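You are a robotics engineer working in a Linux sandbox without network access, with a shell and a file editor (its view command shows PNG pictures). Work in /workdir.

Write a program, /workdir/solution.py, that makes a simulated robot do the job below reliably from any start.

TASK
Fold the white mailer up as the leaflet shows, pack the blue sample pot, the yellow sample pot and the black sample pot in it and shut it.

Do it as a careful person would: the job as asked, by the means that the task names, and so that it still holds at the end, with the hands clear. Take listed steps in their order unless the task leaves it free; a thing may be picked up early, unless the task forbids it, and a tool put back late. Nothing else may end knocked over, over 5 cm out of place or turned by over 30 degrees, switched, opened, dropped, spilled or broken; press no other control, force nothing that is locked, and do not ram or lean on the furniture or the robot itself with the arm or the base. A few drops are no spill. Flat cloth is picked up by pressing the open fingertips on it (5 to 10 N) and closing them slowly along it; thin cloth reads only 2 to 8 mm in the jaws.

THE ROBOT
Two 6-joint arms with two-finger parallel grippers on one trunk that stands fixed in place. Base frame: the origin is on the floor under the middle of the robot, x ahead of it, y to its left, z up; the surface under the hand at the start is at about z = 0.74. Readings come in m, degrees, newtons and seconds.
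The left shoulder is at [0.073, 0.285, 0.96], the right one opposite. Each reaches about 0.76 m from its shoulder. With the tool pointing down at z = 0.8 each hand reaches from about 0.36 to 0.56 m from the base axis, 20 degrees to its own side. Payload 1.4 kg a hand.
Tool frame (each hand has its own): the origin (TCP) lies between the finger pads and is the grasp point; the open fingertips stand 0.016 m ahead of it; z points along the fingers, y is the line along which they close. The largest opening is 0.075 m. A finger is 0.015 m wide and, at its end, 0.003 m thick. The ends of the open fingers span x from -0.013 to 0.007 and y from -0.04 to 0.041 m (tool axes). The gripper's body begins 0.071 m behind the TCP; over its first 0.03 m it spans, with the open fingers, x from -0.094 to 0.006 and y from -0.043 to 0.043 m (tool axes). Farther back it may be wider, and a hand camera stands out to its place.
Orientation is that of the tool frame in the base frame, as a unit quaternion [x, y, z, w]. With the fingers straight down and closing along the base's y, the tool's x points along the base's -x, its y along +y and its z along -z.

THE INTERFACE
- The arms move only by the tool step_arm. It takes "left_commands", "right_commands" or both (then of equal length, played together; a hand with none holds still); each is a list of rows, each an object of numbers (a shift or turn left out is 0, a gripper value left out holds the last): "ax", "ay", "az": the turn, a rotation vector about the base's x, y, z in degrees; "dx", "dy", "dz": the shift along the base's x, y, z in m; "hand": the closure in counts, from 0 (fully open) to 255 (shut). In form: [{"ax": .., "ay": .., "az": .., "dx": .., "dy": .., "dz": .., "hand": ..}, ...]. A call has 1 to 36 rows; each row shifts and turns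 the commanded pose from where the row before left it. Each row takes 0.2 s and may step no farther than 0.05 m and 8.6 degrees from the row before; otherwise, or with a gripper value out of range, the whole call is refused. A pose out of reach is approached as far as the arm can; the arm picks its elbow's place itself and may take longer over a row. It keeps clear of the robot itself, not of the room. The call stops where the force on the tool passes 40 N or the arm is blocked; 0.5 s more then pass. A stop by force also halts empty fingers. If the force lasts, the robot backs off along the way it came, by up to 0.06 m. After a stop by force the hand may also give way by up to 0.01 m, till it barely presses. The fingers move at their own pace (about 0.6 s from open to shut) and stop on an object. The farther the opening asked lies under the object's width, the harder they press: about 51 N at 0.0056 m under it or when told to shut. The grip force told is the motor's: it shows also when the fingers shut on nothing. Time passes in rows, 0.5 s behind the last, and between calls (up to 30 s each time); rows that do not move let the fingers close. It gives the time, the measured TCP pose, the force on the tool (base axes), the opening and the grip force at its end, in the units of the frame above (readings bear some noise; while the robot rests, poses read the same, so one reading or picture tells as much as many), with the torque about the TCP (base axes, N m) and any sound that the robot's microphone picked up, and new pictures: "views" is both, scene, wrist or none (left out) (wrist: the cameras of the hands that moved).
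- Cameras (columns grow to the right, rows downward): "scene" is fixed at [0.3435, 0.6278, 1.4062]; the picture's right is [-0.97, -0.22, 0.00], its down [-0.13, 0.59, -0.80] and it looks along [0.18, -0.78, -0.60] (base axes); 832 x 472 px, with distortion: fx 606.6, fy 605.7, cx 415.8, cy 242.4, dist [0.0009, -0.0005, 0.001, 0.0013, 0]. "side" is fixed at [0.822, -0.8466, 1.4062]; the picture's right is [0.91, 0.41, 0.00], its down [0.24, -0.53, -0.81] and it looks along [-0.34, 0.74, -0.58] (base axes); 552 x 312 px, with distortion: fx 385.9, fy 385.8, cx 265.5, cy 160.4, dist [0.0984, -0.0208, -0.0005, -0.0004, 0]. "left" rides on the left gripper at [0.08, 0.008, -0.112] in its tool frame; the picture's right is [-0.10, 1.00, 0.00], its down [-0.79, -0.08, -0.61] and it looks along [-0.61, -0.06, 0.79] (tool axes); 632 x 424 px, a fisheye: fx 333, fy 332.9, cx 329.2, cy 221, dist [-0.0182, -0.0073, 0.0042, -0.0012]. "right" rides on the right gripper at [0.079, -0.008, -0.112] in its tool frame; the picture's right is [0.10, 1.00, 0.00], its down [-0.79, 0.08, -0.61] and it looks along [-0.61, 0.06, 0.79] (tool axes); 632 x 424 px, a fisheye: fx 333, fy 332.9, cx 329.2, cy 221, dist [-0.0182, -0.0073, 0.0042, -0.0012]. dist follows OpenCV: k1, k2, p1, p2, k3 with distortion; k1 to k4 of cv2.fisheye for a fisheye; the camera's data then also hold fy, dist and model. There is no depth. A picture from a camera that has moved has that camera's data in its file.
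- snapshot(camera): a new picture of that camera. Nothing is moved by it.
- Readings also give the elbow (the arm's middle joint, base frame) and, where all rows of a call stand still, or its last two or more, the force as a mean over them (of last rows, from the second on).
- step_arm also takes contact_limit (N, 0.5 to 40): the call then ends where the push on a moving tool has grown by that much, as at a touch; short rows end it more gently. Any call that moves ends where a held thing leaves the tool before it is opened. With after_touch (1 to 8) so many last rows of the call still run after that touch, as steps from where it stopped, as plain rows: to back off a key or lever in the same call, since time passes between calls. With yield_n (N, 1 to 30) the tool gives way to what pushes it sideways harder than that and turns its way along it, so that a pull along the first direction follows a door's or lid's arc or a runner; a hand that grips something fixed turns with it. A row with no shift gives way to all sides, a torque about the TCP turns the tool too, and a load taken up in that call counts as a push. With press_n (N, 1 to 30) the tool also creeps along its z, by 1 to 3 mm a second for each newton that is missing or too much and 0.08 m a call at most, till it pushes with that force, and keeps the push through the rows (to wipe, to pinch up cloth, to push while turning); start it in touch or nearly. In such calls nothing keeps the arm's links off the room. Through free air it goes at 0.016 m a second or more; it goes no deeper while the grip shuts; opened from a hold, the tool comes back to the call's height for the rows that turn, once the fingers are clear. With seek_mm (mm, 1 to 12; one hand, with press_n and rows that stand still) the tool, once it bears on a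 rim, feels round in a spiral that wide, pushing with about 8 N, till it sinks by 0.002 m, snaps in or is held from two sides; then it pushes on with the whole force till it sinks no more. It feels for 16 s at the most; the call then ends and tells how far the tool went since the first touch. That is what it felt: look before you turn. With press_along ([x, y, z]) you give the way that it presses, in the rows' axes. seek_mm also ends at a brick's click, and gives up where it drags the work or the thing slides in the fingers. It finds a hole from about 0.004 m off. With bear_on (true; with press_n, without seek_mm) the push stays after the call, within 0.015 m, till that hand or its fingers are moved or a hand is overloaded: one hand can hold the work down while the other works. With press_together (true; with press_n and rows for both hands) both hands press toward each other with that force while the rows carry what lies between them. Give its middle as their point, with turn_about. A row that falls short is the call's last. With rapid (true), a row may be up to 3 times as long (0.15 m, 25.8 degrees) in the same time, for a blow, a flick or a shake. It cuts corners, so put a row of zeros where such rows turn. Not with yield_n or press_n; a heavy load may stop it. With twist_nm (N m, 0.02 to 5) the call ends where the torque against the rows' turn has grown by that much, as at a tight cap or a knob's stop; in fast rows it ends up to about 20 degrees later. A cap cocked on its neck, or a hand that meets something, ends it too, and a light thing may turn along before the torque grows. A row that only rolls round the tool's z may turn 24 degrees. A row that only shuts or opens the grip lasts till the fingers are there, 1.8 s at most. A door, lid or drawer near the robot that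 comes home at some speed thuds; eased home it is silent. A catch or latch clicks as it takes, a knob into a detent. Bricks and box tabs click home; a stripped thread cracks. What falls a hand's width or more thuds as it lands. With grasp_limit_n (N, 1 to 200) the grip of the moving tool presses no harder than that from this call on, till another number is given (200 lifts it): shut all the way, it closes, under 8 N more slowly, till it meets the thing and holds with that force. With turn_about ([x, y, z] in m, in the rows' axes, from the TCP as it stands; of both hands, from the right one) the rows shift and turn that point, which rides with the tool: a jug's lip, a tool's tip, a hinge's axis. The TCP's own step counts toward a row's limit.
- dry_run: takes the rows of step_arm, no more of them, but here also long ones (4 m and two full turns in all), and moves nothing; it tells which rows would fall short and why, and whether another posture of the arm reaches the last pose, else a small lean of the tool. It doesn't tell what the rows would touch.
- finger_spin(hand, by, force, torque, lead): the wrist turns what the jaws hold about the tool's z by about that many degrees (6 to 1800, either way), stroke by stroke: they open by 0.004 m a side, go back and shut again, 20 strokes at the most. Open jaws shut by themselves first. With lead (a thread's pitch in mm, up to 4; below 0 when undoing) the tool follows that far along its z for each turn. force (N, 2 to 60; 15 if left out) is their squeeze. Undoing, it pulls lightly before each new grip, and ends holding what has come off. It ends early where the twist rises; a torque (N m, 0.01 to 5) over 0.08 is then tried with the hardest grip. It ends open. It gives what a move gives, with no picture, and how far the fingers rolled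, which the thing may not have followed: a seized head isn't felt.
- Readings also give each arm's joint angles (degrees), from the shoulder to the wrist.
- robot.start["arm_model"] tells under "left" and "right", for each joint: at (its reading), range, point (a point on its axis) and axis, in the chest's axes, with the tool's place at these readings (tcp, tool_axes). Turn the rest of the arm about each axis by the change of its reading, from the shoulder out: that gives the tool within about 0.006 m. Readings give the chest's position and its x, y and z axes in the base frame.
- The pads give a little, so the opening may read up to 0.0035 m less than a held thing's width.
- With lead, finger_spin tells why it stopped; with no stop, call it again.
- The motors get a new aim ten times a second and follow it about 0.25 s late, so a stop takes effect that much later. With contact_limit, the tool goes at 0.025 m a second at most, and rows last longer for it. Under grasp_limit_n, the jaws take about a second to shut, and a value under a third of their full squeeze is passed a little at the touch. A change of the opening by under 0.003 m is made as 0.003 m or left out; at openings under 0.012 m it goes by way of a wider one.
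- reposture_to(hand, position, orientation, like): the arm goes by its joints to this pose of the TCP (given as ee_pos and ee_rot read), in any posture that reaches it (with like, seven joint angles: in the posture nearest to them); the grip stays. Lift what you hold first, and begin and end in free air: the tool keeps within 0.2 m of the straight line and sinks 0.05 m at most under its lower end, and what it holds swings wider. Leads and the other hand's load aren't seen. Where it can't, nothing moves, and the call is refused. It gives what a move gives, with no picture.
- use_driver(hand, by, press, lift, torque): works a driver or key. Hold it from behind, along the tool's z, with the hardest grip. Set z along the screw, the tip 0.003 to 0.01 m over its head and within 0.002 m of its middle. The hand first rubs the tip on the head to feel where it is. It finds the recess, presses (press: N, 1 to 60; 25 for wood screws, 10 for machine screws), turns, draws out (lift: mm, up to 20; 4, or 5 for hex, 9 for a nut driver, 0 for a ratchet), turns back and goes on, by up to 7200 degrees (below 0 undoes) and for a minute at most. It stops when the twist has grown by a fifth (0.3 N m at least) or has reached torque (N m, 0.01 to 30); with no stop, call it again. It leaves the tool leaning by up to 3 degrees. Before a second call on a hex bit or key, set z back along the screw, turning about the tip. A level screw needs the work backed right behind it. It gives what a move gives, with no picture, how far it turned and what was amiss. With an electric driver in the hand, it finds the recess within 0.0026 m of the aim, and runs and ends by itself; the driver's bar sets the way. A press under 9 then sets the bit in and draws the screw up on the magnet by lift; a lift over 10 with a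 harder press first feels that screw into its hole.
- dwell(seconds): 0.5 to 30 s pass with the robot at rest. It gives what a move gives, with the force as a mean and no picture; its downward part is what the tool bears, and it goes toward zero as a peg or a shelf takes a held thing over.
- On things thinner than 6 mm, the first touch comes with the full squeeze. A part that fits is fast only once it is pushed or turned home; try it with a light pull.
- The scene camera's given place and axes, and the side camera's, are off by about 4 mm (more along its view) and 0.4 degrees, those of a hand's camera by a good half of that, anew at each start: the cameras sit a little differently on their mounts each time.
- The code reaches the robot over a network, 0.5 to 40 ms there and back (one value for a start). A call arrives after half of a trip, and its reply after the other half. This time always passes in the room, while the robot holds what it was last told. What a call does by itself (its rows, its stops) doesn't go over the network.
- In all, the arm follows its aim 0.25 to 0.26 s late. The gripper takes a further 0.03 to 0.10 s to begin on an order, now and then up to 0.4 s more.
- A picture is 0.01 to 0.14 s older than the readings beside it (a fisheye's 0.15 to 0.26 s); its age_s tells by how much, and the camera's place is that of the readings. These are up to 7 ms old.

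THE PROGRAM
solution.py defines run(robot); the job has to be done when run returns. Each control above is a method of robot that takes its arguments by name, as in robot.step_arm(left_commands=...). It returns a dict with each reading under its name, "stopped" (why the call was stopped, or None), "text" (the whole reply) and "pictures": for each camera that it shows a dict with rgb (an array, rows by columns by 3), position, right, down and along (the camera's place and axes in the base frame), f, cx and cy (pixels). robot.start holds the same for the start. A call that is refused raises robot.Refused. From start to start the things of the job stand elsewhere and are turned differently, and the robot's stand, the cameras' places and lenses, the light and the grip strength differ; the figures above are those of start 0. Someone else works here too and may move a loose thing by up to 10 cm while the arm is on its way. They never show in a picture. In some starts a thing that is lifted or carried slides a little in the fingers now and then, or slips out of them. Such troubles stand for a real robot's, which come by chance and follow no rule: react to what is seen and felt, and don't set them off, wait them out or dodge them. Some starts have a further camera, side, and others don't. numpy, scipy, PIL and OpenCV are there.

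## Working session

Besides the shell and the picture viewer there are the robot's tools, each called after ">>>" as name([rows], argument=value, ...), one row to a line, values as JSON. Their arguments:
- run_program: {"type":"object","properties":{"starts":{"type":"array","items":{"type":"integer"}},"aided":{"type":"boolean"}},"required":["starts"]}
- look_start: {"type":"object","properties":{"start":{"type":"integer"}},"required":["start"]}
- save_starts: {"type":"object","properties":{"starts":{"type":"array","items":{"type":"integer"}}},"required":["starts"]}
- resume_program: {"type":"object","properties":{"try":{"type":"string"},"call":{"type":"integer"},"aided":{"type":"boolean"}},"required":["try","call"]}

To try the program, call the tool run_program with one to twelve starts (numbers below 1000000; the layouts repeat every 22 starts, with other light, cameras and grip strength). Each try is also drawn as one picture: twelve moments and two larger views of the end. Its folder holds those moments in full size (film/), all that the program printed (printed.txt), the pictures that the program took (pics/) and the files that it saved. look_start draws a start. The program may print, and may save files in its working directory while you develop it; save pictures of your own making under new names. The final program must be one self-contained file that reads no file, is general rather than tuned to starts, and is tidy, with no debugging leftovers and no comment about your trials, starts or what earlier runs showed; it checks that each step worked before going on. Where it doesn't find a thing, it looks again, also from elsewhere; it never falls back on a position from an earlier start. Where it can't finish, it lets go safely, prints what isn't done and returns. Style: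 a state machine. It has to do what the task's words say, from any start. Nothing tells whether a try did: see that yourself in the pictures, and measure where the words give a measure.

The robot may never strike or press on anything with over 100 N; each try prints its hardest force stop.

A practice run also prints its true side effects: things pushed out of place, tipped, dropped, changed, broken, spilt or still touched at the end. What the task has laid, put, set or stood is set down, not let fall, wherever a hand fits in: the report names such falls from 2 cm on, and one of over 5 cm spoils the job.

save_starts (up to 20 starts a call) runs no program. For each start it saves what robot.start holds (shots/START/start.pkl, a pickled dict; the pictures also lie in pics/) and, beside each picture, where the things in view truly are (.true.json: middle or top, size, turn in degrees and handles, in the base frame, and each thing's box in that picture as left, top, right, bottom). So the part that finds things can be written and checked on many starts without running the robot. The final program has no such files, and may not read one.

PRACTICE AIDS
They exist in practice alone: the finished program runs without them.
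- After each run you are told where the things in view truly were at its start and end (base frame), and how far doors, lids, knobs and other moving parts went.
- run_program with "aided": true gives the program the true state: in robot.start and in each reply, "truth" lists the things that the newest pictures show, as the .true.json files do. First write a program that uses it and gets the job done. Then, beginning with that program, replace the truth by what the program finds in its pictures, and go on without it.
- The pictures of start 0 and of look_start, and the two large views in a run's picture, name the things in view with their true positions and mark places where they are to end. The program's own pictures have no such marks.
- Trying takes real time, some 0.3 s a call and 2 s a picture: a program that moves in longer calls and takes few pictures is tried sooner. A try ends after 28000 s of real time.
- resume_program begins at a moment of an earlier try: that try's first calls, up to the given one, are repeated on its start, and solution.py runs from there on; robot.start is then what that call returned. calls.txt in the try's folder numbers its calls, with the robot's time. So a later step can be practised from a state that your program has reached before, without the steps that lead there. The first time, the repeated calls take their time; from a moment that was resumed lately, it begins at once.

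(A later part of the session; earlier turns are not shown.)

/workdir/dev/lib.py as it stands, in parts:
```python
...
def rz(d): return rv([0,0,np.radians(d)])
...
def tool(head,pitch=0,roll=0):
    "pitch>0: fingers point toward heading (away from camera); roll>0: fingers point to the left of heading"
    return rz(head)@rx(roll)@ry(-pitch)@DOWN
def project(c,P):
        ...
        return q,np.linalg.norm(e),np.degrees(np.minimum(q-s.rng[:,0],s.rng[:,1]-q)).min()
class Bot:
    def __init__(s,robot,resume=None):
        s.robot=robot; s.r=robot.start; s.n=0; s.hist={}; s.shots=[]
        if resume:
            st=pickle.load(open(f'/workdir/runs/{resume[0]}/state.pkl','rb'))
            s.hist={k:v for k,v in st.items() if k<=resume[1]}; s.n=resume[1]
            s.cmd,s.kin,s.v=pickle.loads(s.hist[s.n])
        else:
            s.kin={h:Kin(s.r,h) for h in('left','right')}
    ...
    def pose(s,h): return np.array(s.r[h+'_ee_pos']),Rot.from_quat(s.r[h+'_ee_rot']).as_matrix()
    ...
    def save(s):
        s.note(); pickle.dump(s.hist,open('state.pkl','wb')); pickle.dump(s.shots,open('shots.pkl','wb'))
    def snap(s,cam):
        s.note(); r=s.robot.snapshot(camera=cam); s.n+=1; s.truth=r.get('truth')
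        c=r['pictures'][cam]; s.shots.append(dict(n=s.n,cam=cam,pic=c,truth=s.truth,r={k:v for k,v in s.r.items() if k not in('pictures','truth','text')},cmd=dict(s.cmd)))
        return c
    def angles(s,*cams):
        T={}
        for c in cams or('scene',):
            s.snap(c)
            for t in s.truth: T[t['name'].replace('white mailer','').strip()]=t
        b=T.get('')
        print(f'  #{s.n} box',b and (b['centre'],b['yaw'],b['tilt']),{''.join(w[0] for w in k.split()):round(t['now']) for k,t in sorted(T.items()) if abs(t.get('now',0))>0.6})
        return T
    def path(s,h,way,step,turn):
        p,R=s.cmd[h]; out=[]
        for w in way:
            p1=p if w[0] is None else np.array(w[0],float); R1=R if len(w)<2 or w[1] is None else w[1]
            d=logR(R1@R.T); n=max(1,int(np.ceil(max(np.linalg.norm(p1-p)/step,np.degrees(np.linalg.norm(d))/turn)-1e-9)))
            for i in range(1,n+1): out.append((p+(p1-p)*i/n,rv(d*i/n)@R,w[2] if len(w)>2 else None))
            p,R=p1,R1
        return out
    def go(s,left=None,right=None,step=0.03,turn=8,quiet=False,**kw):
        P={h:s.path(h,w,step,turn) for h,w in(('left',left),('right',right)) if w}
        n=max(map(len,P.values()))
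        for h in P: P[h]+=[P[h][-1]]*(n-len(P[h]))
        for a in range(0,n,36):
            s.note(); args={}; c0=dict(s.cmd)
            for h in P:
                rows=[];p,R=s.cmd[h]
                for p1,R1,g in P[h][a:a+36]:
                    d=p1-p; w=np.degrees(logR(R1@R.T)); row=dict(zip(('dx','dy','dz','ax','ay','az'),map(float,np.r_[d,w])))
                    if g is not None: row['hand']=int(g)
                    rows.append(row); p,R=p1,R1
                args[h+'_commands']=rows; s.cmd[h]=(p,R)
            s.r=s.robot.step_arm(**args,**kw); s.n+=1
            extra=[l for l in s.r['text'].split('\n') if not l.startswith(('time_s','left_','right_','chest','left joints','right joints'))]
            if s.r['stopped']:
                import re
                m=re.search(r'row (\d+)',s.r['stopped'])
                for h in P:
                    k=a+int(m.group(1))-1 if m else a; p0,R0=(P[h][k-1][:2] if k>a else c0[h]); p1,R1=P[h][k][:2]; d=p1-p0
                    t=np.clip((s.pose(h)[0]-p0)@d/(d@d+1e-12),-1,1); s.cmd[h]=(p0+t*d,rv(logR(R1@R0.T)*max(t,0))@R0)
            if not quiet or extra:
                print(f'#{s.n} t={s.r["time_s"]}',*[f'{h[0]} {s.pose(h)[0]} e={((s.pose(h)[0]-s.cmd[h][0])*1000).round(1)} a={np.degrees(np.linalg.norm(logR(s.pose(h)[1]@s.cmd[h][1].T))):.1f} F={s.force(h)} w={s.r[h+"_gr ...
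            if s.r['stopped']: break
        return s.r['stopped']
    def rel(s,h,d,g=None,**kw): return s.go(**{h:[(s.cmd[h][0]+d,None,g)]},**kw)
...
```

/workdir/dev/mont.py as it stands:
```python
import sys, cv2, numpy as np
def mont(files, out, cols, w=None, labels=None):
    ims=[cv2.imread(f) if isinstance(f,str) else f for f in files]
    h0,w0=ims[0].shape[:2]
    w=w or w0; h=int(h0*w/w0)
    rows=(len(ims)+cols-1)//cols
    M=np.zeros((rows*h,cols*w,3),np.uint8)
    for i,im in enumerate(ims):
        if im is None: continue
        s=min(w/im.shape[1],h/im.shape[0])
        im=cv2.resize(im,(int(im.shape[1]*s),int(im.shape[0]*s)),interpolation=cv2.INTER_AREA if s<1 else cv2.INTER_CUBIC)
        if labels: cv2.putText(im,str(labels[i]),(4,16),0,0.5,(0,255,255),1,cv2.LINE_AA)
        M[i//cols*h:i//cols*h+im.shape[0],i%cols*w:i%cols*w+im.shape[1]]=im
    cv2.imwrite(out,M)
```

```bash
cd /workdir; cat >> dev/lib.py <<'E'
import sys
def main(robot,job,resume=None):
    so=sys.stdout; sys.stdout=open('log.txt','w')
    b=Bot(robot,resume)
    try: job(b)
    finally: b.save(); sys.stdout.close(); sys.stdout=so
class Box:
    "X to the lid, Y left, mm"
    def __init__(s,x,y,yaw): s.p=np.array([x,y,.74]); s.R=rz(yaw+90)
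    def at(s,X,Y,Z,R,off=(-3,0,16),g=None):
        R=s.R@R; return (s.p+s.R@np.array([X,Y,Z])/1000-R@np.array(off)/1000,R,g)
    def inv(s,pose,off=(-3,0,16)): return (s.R.T@(pose[0]+pose[1]@np.array(off)/1000-s.p)*1000).round(1)
E
cat > dev/v.py <<'E'
#!/usr/bin/env python3
"view: v.py [run] cam:n ... -> dev/m1.png"
import sys,glob,pickle; sys.path.insert(0,'/workdir/dev')
from mont import *
import argparse
a=argparse.ArgumentParser(); a.add_argument('-r',default=''); a.add_argument('-c',type=int,default=3); a.add_argument('-w',type=int,default=500); a.add_argument('-s',default=''); a.add_argument('-k',default=''); a.add_argument('-z',type=float,default=.2);a.add_argument('-q',action='store_true'); a=a.parse_args()
run=sorted(glob.glob(f'/workdir/runs/{a.r}*'))[-1]; print(run)
if not a.q: print(open(run+'/log.txt').read())
S=pickle.load(open(run+'/shots.pkl','rb'))
if a.k: S=[s for s in S if s['cam'] in a.k.split(',')]
if a.s: S=eval('S['+a.s+']') if ':' in a.s else [s for s in S if s['n'] in eval('['+a.s+']')]
from lib import project
ims=[]
for s in S:
    im=s['pic']['rgb'][...,::-1].copy()
    if s['cam'] in('scene','side') and a.z:
        c=[t['centre'] for t in (s.get('truth') or []) if t['name']=='white mailer']; c=np.array(c[0] if c else s.get('centre',[.4,0,.74]))+[0,0,.05]
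        q=project(s['pic'],c); r=a.z*s['pic']['f']/np.linalg.norm(c-s['pic']['position'])
        k=a.w/(2*r); im=cv2.warpAffine(im,np.array([[k,0,a.w/2-k*q[0]],[0,k,a.w*.375-k*q[1]]]),(a.w,int(a.w*.75)),flags=cv2.INTER_CUBIC)
    ims.append(im)
if ims: mont(ims,'/workdir/dev/m1.png',min(a.c,len(ims)),a.w,[f"{s['n']} {s['cam']}" for s in S])
E
chmod +x dev/v.py
cat > solution.py <<'E'
import sys; sys.path.insert(0,'/workdir/dev')
from lib import *
def run(robot): main(robot,job)
def job(b):
    B=Box(.3222,.0644,-86.8)
    RL=tool(-20,0,-25); RR=tool(0,0,35); lo=(-3,-39,16)
    b.go(left=[B.at(0,45,25,RL,g=255)],right=[B.at(0,-240,100,RR,lo,0),B.at(0,-240,20,RR,lo,0)])
    b.go(left=[B.at(0,45,-10,RL)],contact_limit=6); print(B.inv(b.pose('left')))
    b.rel('left',[0,0,-.008])
    b.go(right=[B.at(0,-240,-10,RR,lo)],contact_limit=6); z=B.inv(b.pose('right'),lo)[2]; print(B.inv(b.pose('right'),lo))
    b.snap('right')
    for Y,Z in((-228,-2),(-222,-2),(-218,-2),(-215,2),(-213,6),(-211,12),(-205,25),(-195,45)):
        b.go(right=[B.at(0,Y,z+Z,RR,lo)],step=.004); print(B.inv(b.pose('right'),lo)); b.angles('right')
    b.angles('side')
E
```

```text
(no output)
```

>>> run_program(starts=[2], aided=true)

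```text
start 2: the program ran to its end; ended at 17 s after 22 calls; force stops 0; side effects: none; picture: runs/005_start2/film.png
truly, at the start (base frame, m): white mailer middle [0.322, 0.064, 0.741], turned -87.0 degrees; blue sample pot middle [0.557, 0.288, 0.752], turned 170.0 degrees; white mailer inside top [0.326, 0.065, 0.743], turned -87.0 degrees; yellow sample pot middle [0.468, -0.166, 0.752], turned -47.0 degrees; black sample pot middle [0.585, -0.104, 0.752], turned 18.0 degrees; white mailer left outer wall middle [0.315, 0.189, 0.741], turned to 0.0 degrees (shut 90.0, open 0.0); white mailer left wall top middle [0.313, 0.224, 0.741], turned to 0.0 degrees (shut 90.0, open 0.0); white mailer left front ear middle [0.224, 0.176, 0.741], turned to -0.0 degrees (shut 90.0, open 0.0); white mailer front wall middle [0.23, 0.059, 0.741], turned to 0.0 degrees (shut 90.0, open 0.0); white mailer left inner wall middle [0.311, 0.258, 0.741], turned to 0.0 degrees (shut 90.0, open 0.0); white mailer left back ear middle [0.407, 0.187, 0.741], turned to 0.0 degrees (shut 90.0, open 0.0); white mailer back wall middle [0.415, 0.07, 0.741], turned to -0.0 degrees (shut 90.0, open 0.0); white mailer left lid wing middle [0.501, 0.18, 0.741], turned to 0.0 degrees (shut 90.0, open 0.0); white mailer right outer wall middle [0.329, -0.06, 0.741], turned to 0.0 degrees (shut 90.0, open 0.0); white mailer right front ear middle [0.237, -0.058, 0.741], turned to -0.0 degrees (shut 90.0, open 0.0); white mailer lid middle [0.506, 0.075, 0.741], turned to -0.0 degrees (shut 90.0, open 0.0)
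truly, at the end (base frame, m): white mailer middle [0.322, 0.068, 0.742], turned -87.0 degrees; blue sample pot middle [0.557, 0.288, 0.752], turned 170.0 degrees; white mailer inside top [0.326, 0.068, 0.743], turned -87.0 degrees; yellow sample pot middle [0.468, -0.166, 0.752], turned -47.0 degrees; black sample pot middle [0.585, -0.104, 0.752], turned 18.0 degrees; white mailer right inner wall middle [0.331, -0.126, 0.742], turned to -0.0 degrees (shut 90.0, open 0.0); white mailer right wall top middle [0.33, -0.092, 0.742], turned to -0.0 degrees (shut 90.0, open 0.0); white mailer left outer wall middle [0.316, 0.192, 0.742], turned to 0.0 degrees (shut 90.0, open 0.0); white mailer right outer wall middle [0.328, -0.057, 0.742], turned to 0.0 degrees (shut 90.0, open 0.0); white mailer front wall middle [0.23, 0.063, 0.741], turned to 0.0 degrees (shut 90.0, open 0.0); white mailer back wall middle [0.415, 0.072, 0.742], turned to -0.0 degrees (shut 90.0, open 0.0); white mailer left wall top middle [0.315, 0.227, 0.742], turned to -0.0 degrees (shut 90.0, open 0.0); white mailer left front ear middle [0.225, 0.18, 0.742], turned to 0.0 degrees (shut 90.0, open 0.0); white mailer left back ear middle [0.408, 0.189, 0.742], turned to 0.0 degrees (shut 90.0, open 0.0); white mailer right front ear middle [0.236, -0.054, 0.742], turned to 0.0 degrees (shut 90.0, open 0.0); white mailer right back ear middle [0.419, -0.045, 0.742], turned to 0.0 degrees (shut 90.0, open 0.0)
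truly, parts that move: white mailer left outer wall turns from 90 (shut) to 0 (open) degrees: 0 at the start, 0 to 0 on the way, 0 at the end; white mailer left wall top turns from 90 (shut) to 0 (open) degrees: 0 at the start, 0 to 0 on the way, -0 at the end; white mailer left front ear turns from 90 (shut) to 0 (open) degrees: -0 at the start, -0 to -0 on the way, 0 at the end; white mailer front wall turns from 90 (shut) to 0 (open) degrees: 0 at the start, 0 to 0 on the way, 0 at the end; white mailer left inner wall turns from 90 (shut) to 0 (open) degrees: 0 at the start, 0 to 0 on the way, -0 at the end; white mailer left back ear turns from 90 (shut) to 0 (open) degrees: 0 at the start, 0 to 0 on the way, 0 at the end; white mailer back wall turns from 90 (shut) to 0 (open) degrees: -0 at the start, -0 to -0 on the way, -0 at the end; white mailer left lid wing turns from 90 (shut) to 0 (open) degrees: 0 at the start, 0 to 0 on the way, 0 at the end
```

```bash
cd /workdir; dev/v.py -s 0:10:3 -c 2 -w 632
```

```text
/workdir/runs/005_start2
#1 t=3.4 l [0.3187 0.1162 0.7804] e=[-0.1 -0.5  0.9] a=0.2 F=[ 0.1 -1.2  1. ] w=0.0 r [ 0.3324 -0.1536  0.797 ] e=[ 1.1 -0.9  1.5] a=0.2 F=[0.8 0.3 0.9] w=0.075
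#2 t=5.3 l [0.3188 0.1151 0.7602] e=[ 0.  -1.6 -0. ] a=0.3 F=[ 0.8  0.7 -1.5] w=0.0 stopped in row 2 (left hand): the force on the tool changed by as much as was asked; the commanded pose now li
[-0.1 43.4  5.7]
#3 t=6.0 l [0.3192 0.1162 0.7592] e=[ 0.4 -0.5  7. ] a=0.4 F=[-1.5  1.5  6.8] w=0.0
#4 t=7.9 r [ 0.3321 -0.1535  0.7758] e=[ 0.8 -0.8 -0. ] a=0.4 F=[ 0.1 -0.3  0.2] w=0.075 stopped in row 1 (right hand): the force on the tool changed by as much as was asked; the commanded pose now l
[   0.7 -241.1    0.4]
#6 t=9.2 r [ 0.3334 -0.1484  0.7749] e=[ 2.7 -7.7  1. ] a=1.3 F=[-0.3 -4.   4. ] w=0.075
[   1.9 -236.5   -0.2]
  #7 box ([0.322, 0.064, 0.741], -87.0, 0) {}
#8 t=10.2 r [ 0.3339 -0.1478  0.7747] e=[  3.6 -13.1   0.8] a=2.2 F=[ 1.1 -6.3  5.9] w=0.075
[   1.8 -236.3   -0.2]
  #9 box ([0.322, 0.064, 0.741], -87.0, 0) {}
#10 t=10.9 r [ 0.3326 -0.141   0.7744] e=[  2.5 -10.3   0.5] a=2.4 F=[ 1.1 -3.5  3.7] w=0.075
[   1.5 -229.9   -0.1]
  #11 box ([0.322, 0.064, 0.741], -87.0, 0) {}
#12 t=11.8 r [ 0.3285 -0.1329  0.7762] e=[-1.4 -5.2 -1.7] a=1.9 F=[ 1.2 -0.6  0.9] w=0.075
[  -2.2 -221.2    1.4]
  #13 box ([0.322, 0.067, 0.741], -87.0, 0) {}
#14 t=12.8 r [ 0.3282 -0.1312  0.7768] e=[-1.6 -5.5 -5.1] a=1.8 F=[ 0.7 -1.7 -0.4] w=0.075
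[  -2.6 -219.3    1.9]
  #15 box ([0.322, 0.068, 0.742], -87.0, 0) {}
#16 t=13.7 r [ 0.3299 -0.1283  0.7821] e=[ 0.2 -4.6 -5.8] a=1.2 F=[ 4.7 -0.5 -2.7] w=0.075
[  -0.2 -216.3    7.1]
  #17 box ([0.322, 0.068, 0.742], -87.0, 0) {}
#18 t=15.0 r [ 0.3289 -0.1217  0.7954] e=[-0.5 -4.  -5.5] a=1.0 F=[ 0.5  0.3 -1.5] w=0.075
[  -0.8 -209.6   20.3]
  #19 box ([0.322, 0.068, 0.742], -87.0, 0) {}
#20 t=16.8 r [ 0.329  -0.1112  0.8153] e=[ 0.2 -3.5 -5.6] a=0.7 F=[ 0.3  0.6 -1.1] w=0.075
[  -0.  -198.9   40.1]
  #21 box ([0.322, 0.068, 0.742], -87.0, 0) {}
  #22 box ([0.322, 0.068, 0.742], -87.0, 0) {}
```

View /workdir/dev/m1.png

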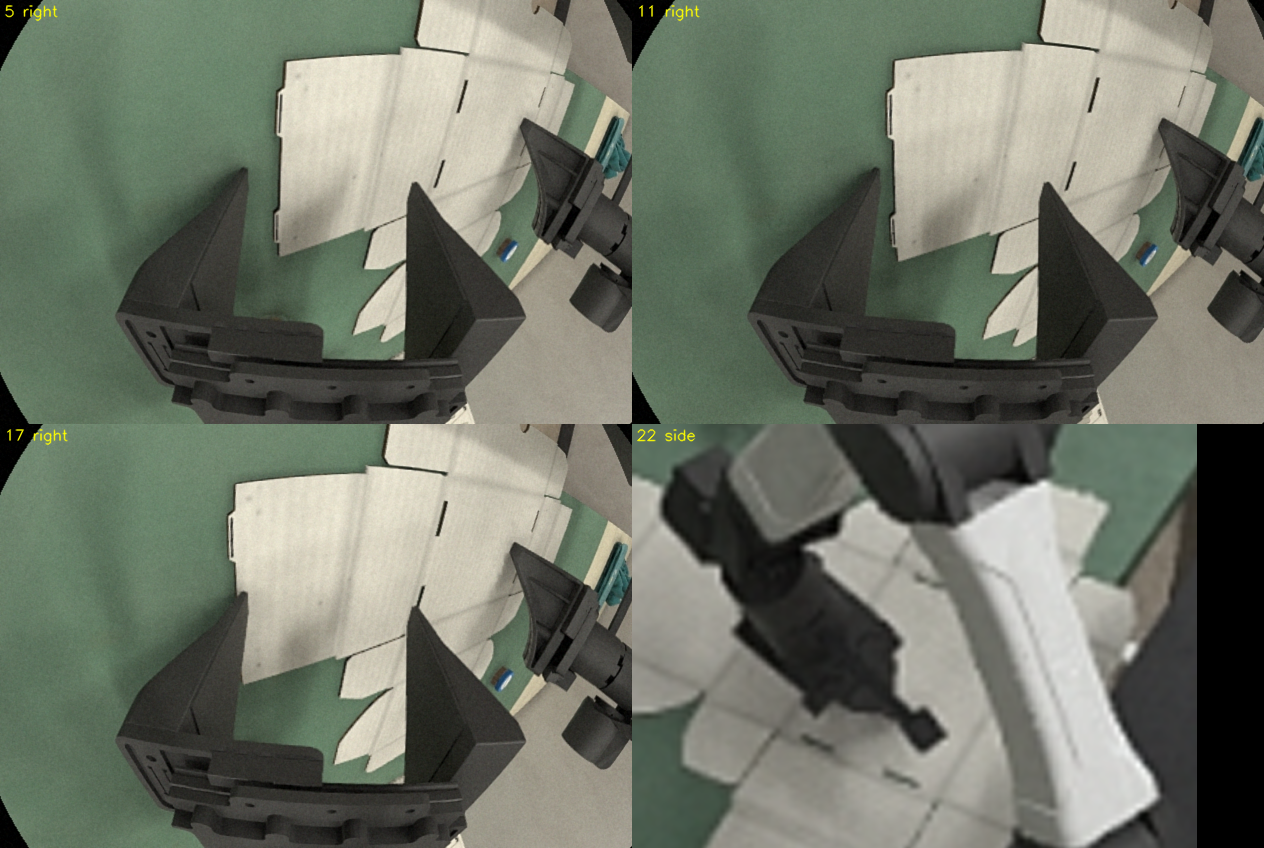

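```bash
cd /workdir; cat > solution.py <<'E'
import sys; sys.path.insert(0,'/workdir/dev')
from lib import *
def run(robot): main(robot,job)
def job(b):
    B=Box(.3222,.0644,-86.8)
    RL=tool(-20,0,-25); lo=(-3,-39,16)
    b.go(left=[B.at(0,45,25,RL,g=255)])
    b.go(left=[B.at(0,45,-10,RL)],contact_limit=6)
    b.rel('left',[0,0,-.014])
    for roll,push in((6,14),(20,16),(45,16)):
        print('roll',roll)
        RR=tool(0,0,roll)
        b.go(right=[(b.cmd['right'][0]+[0,-.03,.03],),B.at(0,-234,60,RR,lo,0),B.at(0,-234,15,RR,lo,0)])
        b.go(right=[B.at(0,-234,-10,RR,lo)],contact_limit=6); z=B.inv(b.pose('right'),lo)[2]; print(B.inv(b.pose('right'),lo))
        for Y,Z in((-223+push,0),(-223+push,4),(-222+push,9),(-220+push,20)):
            b.go(right=[B.at(0,Y,z+Z,RR,lo)],step=.004); print(B.inv(b.pose('right'),lo)); T=b.angles('right')
        if T['right inner wall']['centre'][2]>.745: break
E
```

```text
(no output)
```

>>> run_program(starts=[2], aided=true)

```text
start 2: the program crashed; ended at 11 s after 14 calls; force stops 0; side effects: none; picture: runs/006_start2/film.png
truly, at the start (base frame, m): white mailer middle [0.322, 0.064, 0.741], turned -87.0 degrees; blue sample pot middle [0.557, 0.288, 0.752], turned 170.0 degrees; white mailer inside top [0.326, 0.065, 0.743], turned -87.0 degrees; yellow sample pot middle [0.468, -0.166, 0.752], turned -47.0 degrees; black sample pot middle [0.585, -0.104, 0.752], turned 18.0 degrees; white mailer left outer wall middle [0.315, 0.189, 0.741], turned to 0.0 degrees (shut 90.0, open 0.0); white mailer left wall top middle [0.313, 0.224, 0.741], turned to 0.0 degrees (shut 90.0, open 0.0); white mailer left front ear middle [0.224, 0.176, 0.741], turned to -0.0 degrees (shut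 90.0, open 0.0); white mailer front wall middle [0.23, 0.059, 0.741], turned to 0.0 degrees (shut 90.0, open 0.0); white mailer left inner wall middle [0.311, 0.258, 0.741], turned to 0.0 degrees (shut 90.0, open 0.0); white mailer left back ear middle [0.407, 0.187, 0.741], turned to 0.0 degrees (shut 90.0, open 0.0); white mailer back wall middle [0.415, 0.07, 0.741], turned to -0.0 degrees (shut 90.0, open 0.0); white mailer left lid wing middle [0.501, 0.18, 0.741], turned to 0.0 degrees (shut 90.0, open 0.0); white mailer right outer wall middle [0.329, -0.06, 0.741], turned to 0.0 degrees (shut 90.0, open 0.0); white mailer right front ear middle [0.237, -0.058, 0.741], turned to -0.0 degrees (shut 90.0, open 0.0); white mailer lid middle [0.506, 0.075, 0.741], turned to -0.0 degrees (shut 90.0, open 0.0)
truly, at the end (base frame, m): white mailer middle [0.322, 0.064, 0.741], turned -87.0 degrees; blue sample pot middle [0.557, 0.288, 0.752], turned 170.0 degrees; white mailer inside top [0.326, 0.065, 0.743], turned -87.0 degrees; yellow sample pot middle [0.468, -0.166, 0.752], turned -47.0 degrees; black sample pot middle [0.585, -0.104, 0.752], turned 18.0 degrees; white mailer left outer wall middle [0.315, 0.189, 0.742], turned to 0.0 degrees (shut 90.0, open 0.0); white mailer front wall middle [0.23, 0.059, 0.742], turned to 0.0 degrees (shut 90.0, open 0.0); white mailer left wall top middle [0.313, 0.224, 0.742], turned to -0.0 degrees (shut 90.0, open 0.0); white mailer back wall middle [0.415, 0.07, 0.742], turned to 0.0 degrees (shut 90.0, open 0.0); white mailer left front ear middle [0.224, 0.176, 0.742], turned to 0.0 degrees (shut 90.0, open 0.0); white mailer left back ear middle [0.407, 0.187, 0.742], turned to 0.0 degrees (shut 90.0, open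 0.0); white mailer left inner wall middle [0.311, 0.258, 0.742], turned to -0.0 degrees (shut 90.0, open 0.0); white mailer right outer wall middle [0.329, -0.06, 0.741], turned to 0.0 degrees (shut 90.0, open 0.0); white mailer right front ear middle [0.237, -0.058, 0.742], turned to 0.0 degrees (shut 90.0, open 0.0); white mailer right back ear middle [0.42, -0.048, 0.742], turned to 0.0 degrees (shut 90.0, open 0.0); white mailer lid middle [0.506, 0.075, 0.742], turned to -0.0 degrees (shut 90.0, open 0.0)
truly, parts that move: white mailer left outer wall turns from 90 (shut) to 0 (open) degrees: 0 at the start, 0 to 0 on the way, 0 at the end; white mailer left wall top turns from 90 (shut) to 0 (open) degrees: 0 at the start, 0 to 0 on the way, -0 at the end; white mailer left front ear turns from 90 (shut) to 0 (open) degrees: -0 at the start, -0 to -0 on the way, 0 at the end; white mailer front wall turns from 90 (shut) to 0 (open) degrees: 0 at the start, 0 to 0 on the way, 0 at the end; white mailer left inner wall turns from 90 (shut) to 0 (open) degrees: 0 at the start, 0 to 0 on the way, -0 at the end; white mailer left back ear turns from 90 (shut) to 0 (open) degrees: 0 at the start, 0 to 0 on the way, 0 at the end; white mailer back wall turns from 90 (shut) to 0 (open) degrees: -0 at the start, -0 to -0 on the way, 0 at the end; white mailer left lid wing turns from 90 (shut) to 0 (open) degrees: 0 at the start, 0 to 0 on the way, 0 at the end
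Traceback (most recent call last):
  File "solution.py", line 3, in run
    def run(robot): main(robot,job)
                    ~~~~^^^^^^^^^^^
  File "/workdir/dev/lib.py", line 115, in main
    try: job(b)
         ~~~^^^
  File "solution.py", line 17, in job
    if T['right inner wall']['centre'][2]>.745: break
       ~^^^^^^^^^^^^^^^^^^^^
KeyError: 'right inner wall'
```

```bash
cd /workdir; dev/v.py -s=-4: -c 2 -w 500
```

```text
/workdir/runs/006_start2
#1 t=2.0 l [0.3192 0.1159 0.7811] e=[ 0.4 -0.8  1.6] a=0.1 F=[-1.1 -1.   2. ] w=0.0
#2 t=3.9 l [0.3188 0.117  0.76  ] e=[ 0.   0.3 -0. ] a=0.4 F=[-1.7 -0.3  0.5] w=0.0 stopped in row 2 (left hand): the force on the tool changed by as much as was asked; the commanded pose now li
#3 t=4.6 l [0.3183 0.1163 0.759 ] e=[-0.5 -0.4 13. ] a=0.8 F=[-1.5  2.3  9.5] w=0.0
roll 6
#4 t=5.5 r [ 0.2743 -0.4728  1.0341] e=[ -55.9 -340.5  259.1] a=8.2 F=[-4.5  3.4 -4.3] w=0.075 right hand out of reach, approached as far as the arm can: row 2 (row 2: joint 4 at its end (1 is at the shoul
#5 t=6.4 r [ 0.2744 -0.4726  1.0326] e=[ -55.8 -340.3  232.6] a=8.2 F=[ 1.   0.  -1.1] w=0.075 stopped in row 1 (right hand): the force on the tool changed by as much as was asked; the commanded pose now l
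[ -77.1 -573.   277.6]
#6 t=7.4 r [ 0.2742 -0.4725  1.0342] e=[ -55.2 -355.1   91.7] a=8.2 F=[-1.2  0.  -0.9] w=0.075 right hand out of reach, approached as far as the arm can: row 2 (row 2: joint 4 at its end (1 is at the shoul
#7 t=8.3 r [ 0.2742 -0.4724  1.036 ] e=[ -54.6 -365.    -1.6] a=8.4 F=[ 1.7 -1.9 -0.5] w=0.075 right hand out of reach, approached as far as the arm can: row 2 (row 2: joint 4 at its end (1 is at the shoul
[ -77.1 -572.9  281.2]
  #8 box ([0.322, 0.064, 0.741], -87.0, 0) {}
#9 t=9.0 r [ 0.274  -0.4726  1.0358] e=[ -54.8 -365.2   -5.8] a=8.4 F=[ 1.4 -0.4  0.4] w=0.075 right hand out of reach, approached as far as the arm can: row 1 (row 1: joint 4 at its end (1 is at the shoul
[ -77.4 -573.   280.9]
  #10 box ([0.322, 0.064, 0.741], -87.0, 0) {}
#11 t=9.9 r [ 0.2735 -0.472   1.0375] e=[ -55.2 -365.6   -9.1] a=8.5 F=[ 0.7 -1.6  0.4] w=0.075 right hand out of reach, approached as far as the arm can: row 2 (row 2: joint 4 at its end (1 is at the shoul
[ -77.7 -572.5  282.8]
  #12 box ([0.322, 0.064, 0.741], -87.0, 0) {}
#13 t=10.9 r [ 0.2735 -0.4714  1.0389] e=[ -55.1 -367.   -18.7] a=8.7 F=[ 0.4 -0.7 -0.3] w=0.075 right hand out of reach, approached as far as the arm can: row 2 (row 2: joint 4 at its end (1 is at the shoul
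[ -77.6 -571.9  284.3]
  #14 box ([0.322, 0.064, 0.741], -87.0, 0) {}
```

View /workdir/dev/m1.png

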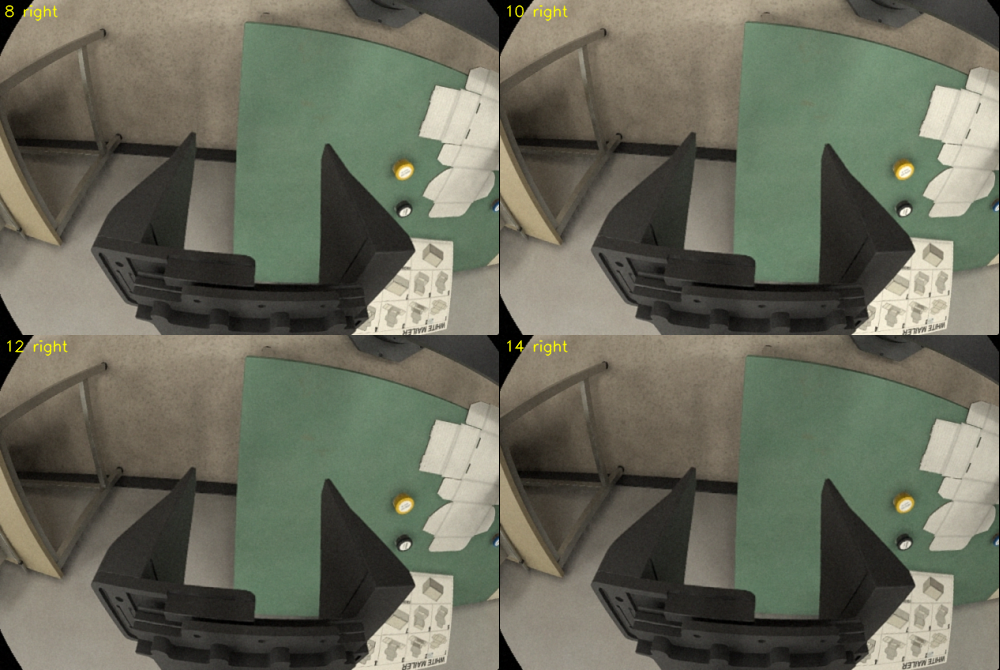

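```bash
cd /workdir; python3 - <<'E'
s=open('dev/lib.py').read()
s=s.replace("            if s.r['stopped']: break\n","            if 'out of reach' in s.r['text']: print(extra); raise Halt('reach')\n            if s.r['stopped']: break\n")
s=s.replace("class Bot:","class Halt(Exception): pass\nclass Bot:")
s=s.replace("    try: job(b)\n","    try: job(b)\n    except Exception:\n        import traceback; traceback.print_exc(file=sys.stdout,limit=-3)\n")
s=s.replace("*[e[:110] for e in extra]","*[e.replace('the force on the tool changed by as much as was asked; the commanded pose now lies on the row\\'s line, as far along as the tool got','touch')[:160] for e in extra]")
open('dev/lib.py','w').write(s)
s=open('solution.py').read()
s=s.replace("(b.cmd['right'][0]+[0,-.03,.03],),","").replace("T['right inner wall']['centre'][2]>.745","any(t.get('now',0)>3 for t in T.values())")
open('solution.py','w').write(s)
E
```

```text
(no output)
```

>>> run_program(starts=[2], aided=true)

```text
start 2: the program ran to its end; ended at 30 s after 33 calls; force stops 0; side effects: none; picture: runs/007_start2/film.png
truly, at the start (base frame, m): white mailer middle [0.322, 0.064, 0.741], turned -87.0 degrees; blue sample pot middle [0.557, 0.288, 0.752], turned 170.0 degrees; white mailer inside top [0.326, 0.065, 0.743], turned -87.0 degrees; yellow sample pot middle [0.468, -0.166, 0.752], turned -47.0 degrees; black sample pot middle [0.585, -0.104, 0.752], turned 18.0 degrees; white mailer left outer wall middle [0.315, 0.189, 0.741], turned to 0.0 degrees (shut 90.0, open 0.0); white mailer left wall top middle [0.313, 0.224, 0.741], turned to 0.0 degrees (shut 90.0, open 0.0); white mailer left front ear middle [0.224, 0.176, 0.741], turned to -0.0 degrees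 (shut 90.0, open 0.0); white mailer front wall middle [0.23, 0.059, 0.741], turned to 0.0 degrees (shut 90.0, open 0.0); white mailer left inner wall middle [0.311, 0.258, 0.741], turned to 0.0 degrees (shut 90.0, open 0.0); white mailer left back ear middle [0.407, 0.187, 0.741], turned to 0.0 degrees (shut 90.0, open 0.0); white mailer back wall middle [0.415, 0.07, 0.741], turned to -0.0 degrees (shut 90.0, open 0.0); white mailer left lid wing middle [0.501, 0.18, 0.741], turned to 0.0 degrees (shut 90.0, open 0.0); white mailer right outer wall middle [0.329, -0.06, 0.741], turned to 0.0 degrees (shut 90.0, open 0.0); white mailer right front ear middle [0.237, -0.058, 0.741], turned to -0.0 degrees (shut 90.0, open 0.0); white mailer lid middle [0.506, 0.075, 0.741], turned to -0.0 degrees (shut 90.0, open 0.0)
truly, at the end (base frame, m): white mailer middle [0.324, 0.081, 0.742], turned -88.0 degrees; blue sample pot middle [0.557, 0.288, 0.752], turned 170.0 degrees; white mailer inside top [0.328, 0.081, 0.743], turned -88.0 degrees; yellow sample pot middle [0.468, -0.166, 0.752], turned -47.0 degrees; black sample pot middle [0.585, -0.104, 0.752], turned 18.0 degrees; white mailer right inner wall middle [0.331, -0.113, 0.742], turned to -0.0 degrees (shut 90.0, open 0.0); white mailer right wall top middle [0.329, -0.079, 0.742], turned to -0.0 degrees (shut 90.0, open 0.0); white mailer left outer wall middle [0.32, 0.206, 0.742], turned to 0.0 degrees (shut 90.0, open 0.0); white mailer front wall middle [0.231, 0.078, 0.741], turned to 0.0 degrees (shut 90.0, open 0.0); white mailer right outer wall middle [0.328, -0.044, 0.742], turned to 0.0 degrees (shut 90.0, open 0.0); white mailer back wall middle [0.417, 0.084, 0.742], turned to -0.0 degrees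 (shut 90.0, open 0.0); white mailer left front ear middle [0.228, 0.195, 0.741], turned to 0.0 degrees (shut 90.0, open 0.0); white mailer left wall top middle [0.318, 0.241, 0.742], turned to -0.0 degrees (shut 90.0, open 0.0); white mailer left back ear middle [0.412, 0.201, 0.742], turned to 0.0 degrees (shut 90.0, open 0.0); white mailer right front ear middle [0.236, -0.04, 0.741], turned to 0.0 degrees (shut 90.0, open 0.0); white mailer right back ear middle [0.42, -0.033, 0.742], turned to 0.0 degrees (shut 90.0, open 0.0)
truly, parts that move: white mailer left outer wall turns from 90 (shut) to 0 (open) degrees: 0 at the start, 0 to 0 on the way, 0 at the end; white mailer left wall top turns from 90 (shut) to 0 (open) degrees: 0 at the start, 0 to 0 on the way, -0 at the end; white mailer left front ear turns from 90 (shut) to 0 (open) degrees: -0 at the start, -0 to -0 on the way, 0 at the end; white mailer front wall turns from 90 (shut) to 0 (open) degrees: 0 at the start, 0 to 0 on the way, 0 at the end; white mailer left inner wall turns from 90 (shut) to 0 (open) degrees: 0 at the start, 0 to 0 on the way, -0 at the end; white mailer left back ear turns from 90 (shut) to 0 (open) degrees: 0 at the start, 0 to 0 on the way, 0 at the end; white mailer back wall turns from 90 (shut) to 0 (open) degrees: -0 at the start, -0 to -0 on the way, -0 at the end; white mailer left lid wing turns from 90 (shut) to 0 (open) degrees: 0 at the start, 0 to 0 on the way, 0 at the end
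```

```bash
cd /workdir; dev/v.py -s=-4: -c 2 -w 500
```

```text
/workdir/runs/007_start2
#1 t=2.0 l [0.3183 0.1172 0.7806] e=[-0.5  0.5  1.1] a=0.4 F=[-3.2 -0.5  1.7] w=0.0
#2 t=3.8 l [0.3191 0.1164 0.7603] e=[ 0.3 -0.3 -0. ] a=0.3 F=[-0.7 -0.8  0.2] w=0.0 stopped in row 2 (left hand): touch
#3 t=4.5 l [0.3187 0.1151 0.7592] e=[-0.1 -1.6 12.9] a=0.6 F=[1.8 1.4 7.6] w=0.0
roll 6
#4 t=8.0 r [ 0.3313 -0.1334  0.7771] e=[ 1.1 -1.1  2.1] a=0.3 F=[0.6 0.1 2.2] w=0.075
#5 t=9.7 r [ 0.3304 -0.1333  0.7606] e=[ 0.2 -1.  -0. ] a=0.2 F=[ 0.1 -0.4  0.1] w=0.075 stopped in row 1 (right hand): touch
[   0.2 -235.     0.7]
#6 t=11.6 r [ 0.3283 -0.109   0.7606] e=[-0.5 -1.6 -0.1] a=0.2 F=[-1.  -1.9  0.9] w=0.075
[  -0.5 -210.6    0.6]
  #7 box ([0.324, 0.078, 0.742], -88.0, 0) {}
#8 t=12.3 r [ 0.3272 -0.109   0.7616] e=[-1.6 -1.6 -3.1] a=0.3 F=[-0.1  0.2 -0.4] w=0.075
[  -1.6 -210.5    1.6]
  #9 box ([0.324, 0.078, 0.742], -88.0, 0) {}
#10 t=13.3 r [ 0.3276 -0.1077  0.7655] e=[-1.1 -1.3 -4.2] a=0.4 F=[ 0.2 -0.6 -1.2] w=0.075
[  -1.2 -209.3    5.6]
  #11 box ([0.324, 0.078, 0.742], -88.0, 0) {}
#12 t=14.4 r [ 0.3281 -0.1059  0.7761] e=[-0.5 -1.5 -4.6] a=0.3 F=[-0.2 -1.  -1. ] w=0.075
[  -0.6 -207.5   16.1]
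  #13 box ([0.324, 0.078, 0.742], -88.0, 0) {}
roll 20
#14 t=15.7 r [ 0.3314 -0.1367  0.7841] e=[0.9 1.6 0.7] a=0.3 F=[0.5 0.3 1.5] w=0.075
#15 t=17.4 r [ 0.33   -0.1376  0.7685] e=[-0.5  0.7 -0. ] a=0.2 F=[0.2 0.9 0.3] w=0.075 stopped in row 1 (right hand): touch
[  -0.6 -233.3    0.2]
#16 t=19.3 r [ 0.3277 -0.1124  0.7697] e=[-1.3 -1.1  1.1] a=0.3 F=[-0.9 -0.4  0.8] w=0.075
[  -1.5 -207.9    1.2]
  #17 box ([0.324, 0.08, 0.742], -88.0, 0) {}
#18 t=20.0 r [ 0.3281 -0.112   0.771 ] e=[-0.9 -0.7 -1.6] a=0.3 F=[-0.8 -0.8 -0.5] w=0.075
[  -1.1 -207.6    2.5]
  #19 box ([0.324, 0.081, 0.742], -88.0, 0) {}
#20 t=20.9 r [ 0.3272 -0.1103  0.7739] e=[-1.8  0.  -3.7] a=0.4 F=[-0.3  0.6 -0.4] w=0.075
[  -2.  -205.8    5.4]
  #21 box ([0.324, 0.081, 0.742], -88.0, 0) {}
#22 t=22.1 r [ 0.3277 -0.1082  0.7853] e=[-1.2  0.1 -3.3] a=0.3 F=[-0.1 -0.5 -1.2] w=0.075
[  -1.3 -203.7   16.8]
  #23 box ([0.324, 0.081, 0.742], -88.0, 0) {}
roll 45
#24 t=23.8 r [ 0.3311 -0.1516  0.7948] e=[-0.3  1.6  0.9] a=0.4 F=[-3.1  0.6  2.4] w=0.075
#25 t=25.4 r [ 0.3305 -0.1518  0.7797] e=[-0.9  1.4 -0. ] a=0.5 F=[-0.2  0.1 -0.2] w=0.075 stopped in row 1 (right hand): touch
[  -1.1 -232.4    0.7]
#26 t=27.4 r [ 0.3305 -0.1263  0.7792] e=[ 0.6 -0.1 -0.4] a=0.4 F=[ 0.  -0.3 -2. ] w=0.075
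[   0.6 -207.1    0.3]
  #27 box ([0.324, 0.081, 0.742], -88.0, 0) {}
#28 t=28.1 r [ 0.33   -0.126   0.7803] e=[ 0.1  0.2 -3.3] a=0.3 F=[ 0.8 -0.1 -1.8] w=0.075
[   0.  -206.8    1.4]
  #29 box ([0.324, 0.081, 0.742], -88.0, 0) {}
#30 t=29.0 r [ 0.3297 -0.1247  0.7851] e=[-0.1  0.5 -3.5] a=0.2 F=[ 0.4 -0.1 -0.6] w=0.075
[  -0.1 -205.4    6.2]
  #31 box ([0.324, 0.081, 0.742], -88.0, 0) {}
#32 t=30.1 r [ 0.3286 -0.1219  0.7955] e=[-1.1  1.3 -4.1] a=0.3 F=[-0.9  0.2 -1. ] w=0.075
[  -1.1 -202.5   16.6]
  #33 box ([0.324, 0.081, 0.742], -88.0, 0) {}
```

View /workdir/dev/m1.png

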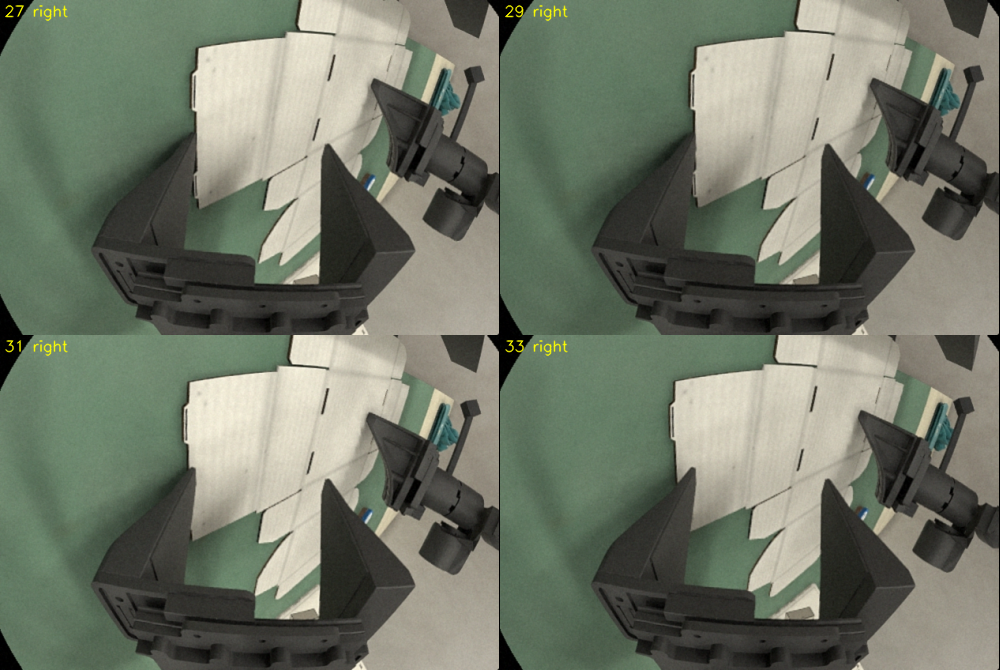

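```bash
cd /workdir; python3 -c "
import pickle
for s in pickle.load(open('runs/007_start2/shots.pkl','rb'))[::2]: print(s['n'],s['r']['left_ee_pos'],s['r']['left_ft_force'],s['r']['left_ee_rot'])
"; python3 -c "
import sys,pickle; sys.path.insert(0,'dev')
from mont import *
a=pickle.load(open('runs/005_start2/shots.pkl','rb'))[0]['pic']['rgb'][60:260,400:632,::-1].copy()
b=pickle.load(open('runs/007_start2/shots.pkl','rb'))[-4]['pic']['rgb'][40:240,380:612,::-1].copy()
mont([a,b],'dev/m1.png',2,600)"
```

```text
7 [0.317, 0.1162, 0.7604] [0.1, -0.7, -0.2] [0.14, 0.965, -0.219, -0.039]
11 [0.317, 0.1162, 0.7603] [-0.1, 0.0, 0.0] [0.14, 0.965, -0.219, -0.039]
17 [0.3167, 0.1164, 0.7604] [-0.1, 0.3, 1.1] [0.14, 0.965, -0.219, -0.04]
21 [0.3167, 0.1164, 0.7604] [-0.1, -0.7, 0.0] [0.14, 0.965, -0.219, -0.04]
27 [0.3167, 0.1165, 0.7604] [-0.1, -0.4, -0.1] [0.14, 0.965, -0.219, -0.04]
31 [0.3167, 0.1165, 0.7604] [0.5, 0.0, 0.1] [0.14, 0.965, -0.219, -0.04]
```

View /workdir/dev/m1.png

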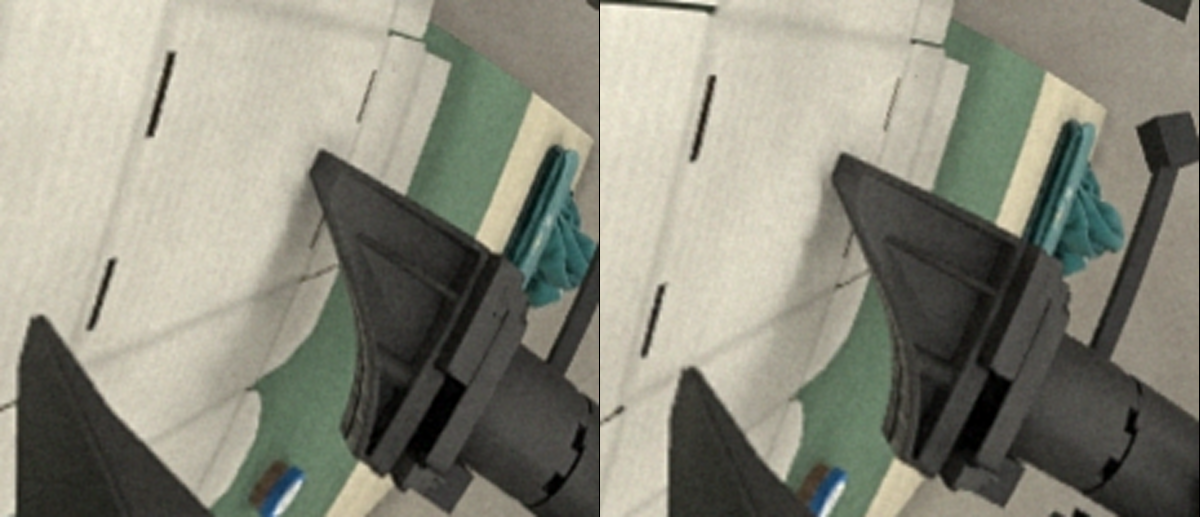

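```bash
cd /workdir; python3 - <<'E'
s=open('dev/lib.py').read()
s=s.replace("        n=max(map(len,P.values()))\n","        for h in s.v.get('hold',()): P.setdefault(h,[s.cmd[h]+(None,)])\n        n=max(map(len,P.values()))\n")
open('dev/lib.py','w').write(s)
s=open('solution.py').read()
s=s.replace("    b.rel('left',[0,0,-.014])\n","    b.rel('left',[0,0,-.014]); b.v['hold']=['left']\n").replace("((6,14),(20,16),(45,16))","((6,10),(20,16))")
open('solution.py','w').write(s)
E
```

```text
(no output)
```

>>> run_program(starts=[2], aided=true)

```text
start 2: the program ran to its end; ended at 22 s after 23 calls; force stops 0; side effects: none; picture: runs/008_start2/film.png
truly, at the start (base frame, m): white mailer middle [0.322, 0.064, 0.741], turned -87.0 degrees; blue sample pot middle [0.557, 0.288, 0.752], turned 170.0 degrees; white mailer inside top [0.326, 0.065, 0.743], turned -87.0 degrees; yellow sample pot middle [0.468, -0.166, 0.752], turned -47.0 degrees; black sample pot middle [0.585, -0.104, 0.752], turned 18.0 degrees; white mailer left outer wall middle [0.315, 0.189, 0.741], turned to 0.0 degrees (shut 90.0, open 0.0); white mailer left wall top middle [0.313, 0.224, 0.741], turned to 0.0 degrees (shut 90.0, open 0.0); white mailer left front ear middle [0.224, 0.176, 0.741], turned to -0.0 degrees (shut 90.0, open 0.0); white mailer front wall middle [0.23, 0.059, 0.741], turned to 0.0 degrees (shut 90.0, open 0.0); white mailer left inner wall middle [0.311, 0.258, 0.741], turned to 0.0 degrees (shut 90.0, open 0.0); white mailer left back ear middle [0.407, 0.187, 0.741], turned to 0.0 degrees (shut 90.0, open 0.0); white mailer back wall middle [0.415, 0.07, 0.741], turned to -0.0 degrees (shut 90.0, open 0.0); white mailer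 left lid wing middle [0.501, 0.18, 0.741], turned to 0.0 degrees (shut 90.0, open 0.0); white mailer right outer wall middle [0.329, -0.06, 0.741], turned to 0.0 degrees (shut 90.0, open 0.0); white mailer right front ear middle [0.237, -0.058, 0.741], turned to -0.0 degrees (shut 90.0, open 0.0); white mailer lid middle [0.506, 0.075, 0.741], turned to -0.0 degrees (shut 90.0, open 0.0)
truly, at the end (base frame, m): white mailer middle [0.324, 0.077, 0.742], turned -88.0 degrees; blue sample pot middle [0.557, 0.288, 0.752], turned 170.0 degrees; white mailer inside top [0.328, 0.077, 0.743], turned -88.0 degrees; yellow sample pot middle [0.468, -0.166, 0.752], turned -47.0 degrees; black sample pot middle [0.585, -0.104, 0.752], turned 18.0 degrees; white mailer right inner wall middle [0.332, -0.117, 0.742], turned to -0.0 degrees (shut 90.0, open 0.0); white mailer right wall top middle [0.33, -0.083, 0.742], turned to -0.0 degrees (shut 90.0, open 0.0); white mailer right outer wall middle [0.329, -0.048, 0.742], turned to 0.0 degrees (shut 90.0, open 0.0); white mailer left outer wall middle [0.319, 0.201, 0.742], turned to 0.0 degrees (shut 90.0, open 0.0); white mailer front wall middle [0.231, 0.073, 0.741], turned to 0.0 degrees (shut 90.0, open 0.0); white mailer back wall middle [0.417, 0.08, 0.742], turned to -0.0 degrees (shut 90.0, open 0.0); white mailer left front ear middle [0.227, 0.19, 0.742], turned to 0.0 degrees (shut 90.0, open 0.0); white mailer right front ear middle [0.237, -0.045, 0.742], turned to 0.0 degrees (shut 90.0, open 0.0); white mailer left wall top middle [0.317, 0.236, 0.742], turned to -0.0 degrees (shut 90.0, open 0.0); white mailer left back ear middle [0.41, 0.198, 0.742], turned to 0.0 degrees (shut 90.0, open 0.0); white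 mailer right back ear middle [0.42, -0.037, 0.742], turned to 0.0 degrees (shut 90.0, open 0.0)
truly, parts that move: white mailer left outer wall turns from 90 (shut) to 0 (open) degrees: 0 at the start, 0 to 0 on the way, 0 at the end; white mailer left wall top turns from 90 (shut) to 0 (open) degrees: 0 at the start, 0 to 0 on the way, -0 at the end; white mailer left front ear turns from 90 (shut) to 0 (open) degrees: -0 at the start, -0 to -0 on the way, 0 at the end; white mailer front wall turns from 90 (shut) to 0 (open) degrees: 0 at the start, 0 to 0 on the way, 0 at the end; white mailer left inner wall turns from 90 (shut) to 0 (open) degrees: 0 at the start, 0 to 0 on the way, -0 at the end; white mailer left back ear turns from 90 (shut) to 0 (open) degrees: 0 at the start, 0 to 0 on the way, 0 at the end; white mailer back wall turns from 90 (shut) to 0 (open) degrees: -0 at the start, -0 to -0 on the way, -0 at the end; white mailer left lid wing turns from 90 (shut) to 0 (open) degrees: 0 at the start, 0 to 0 on the way, 0 at the end
```

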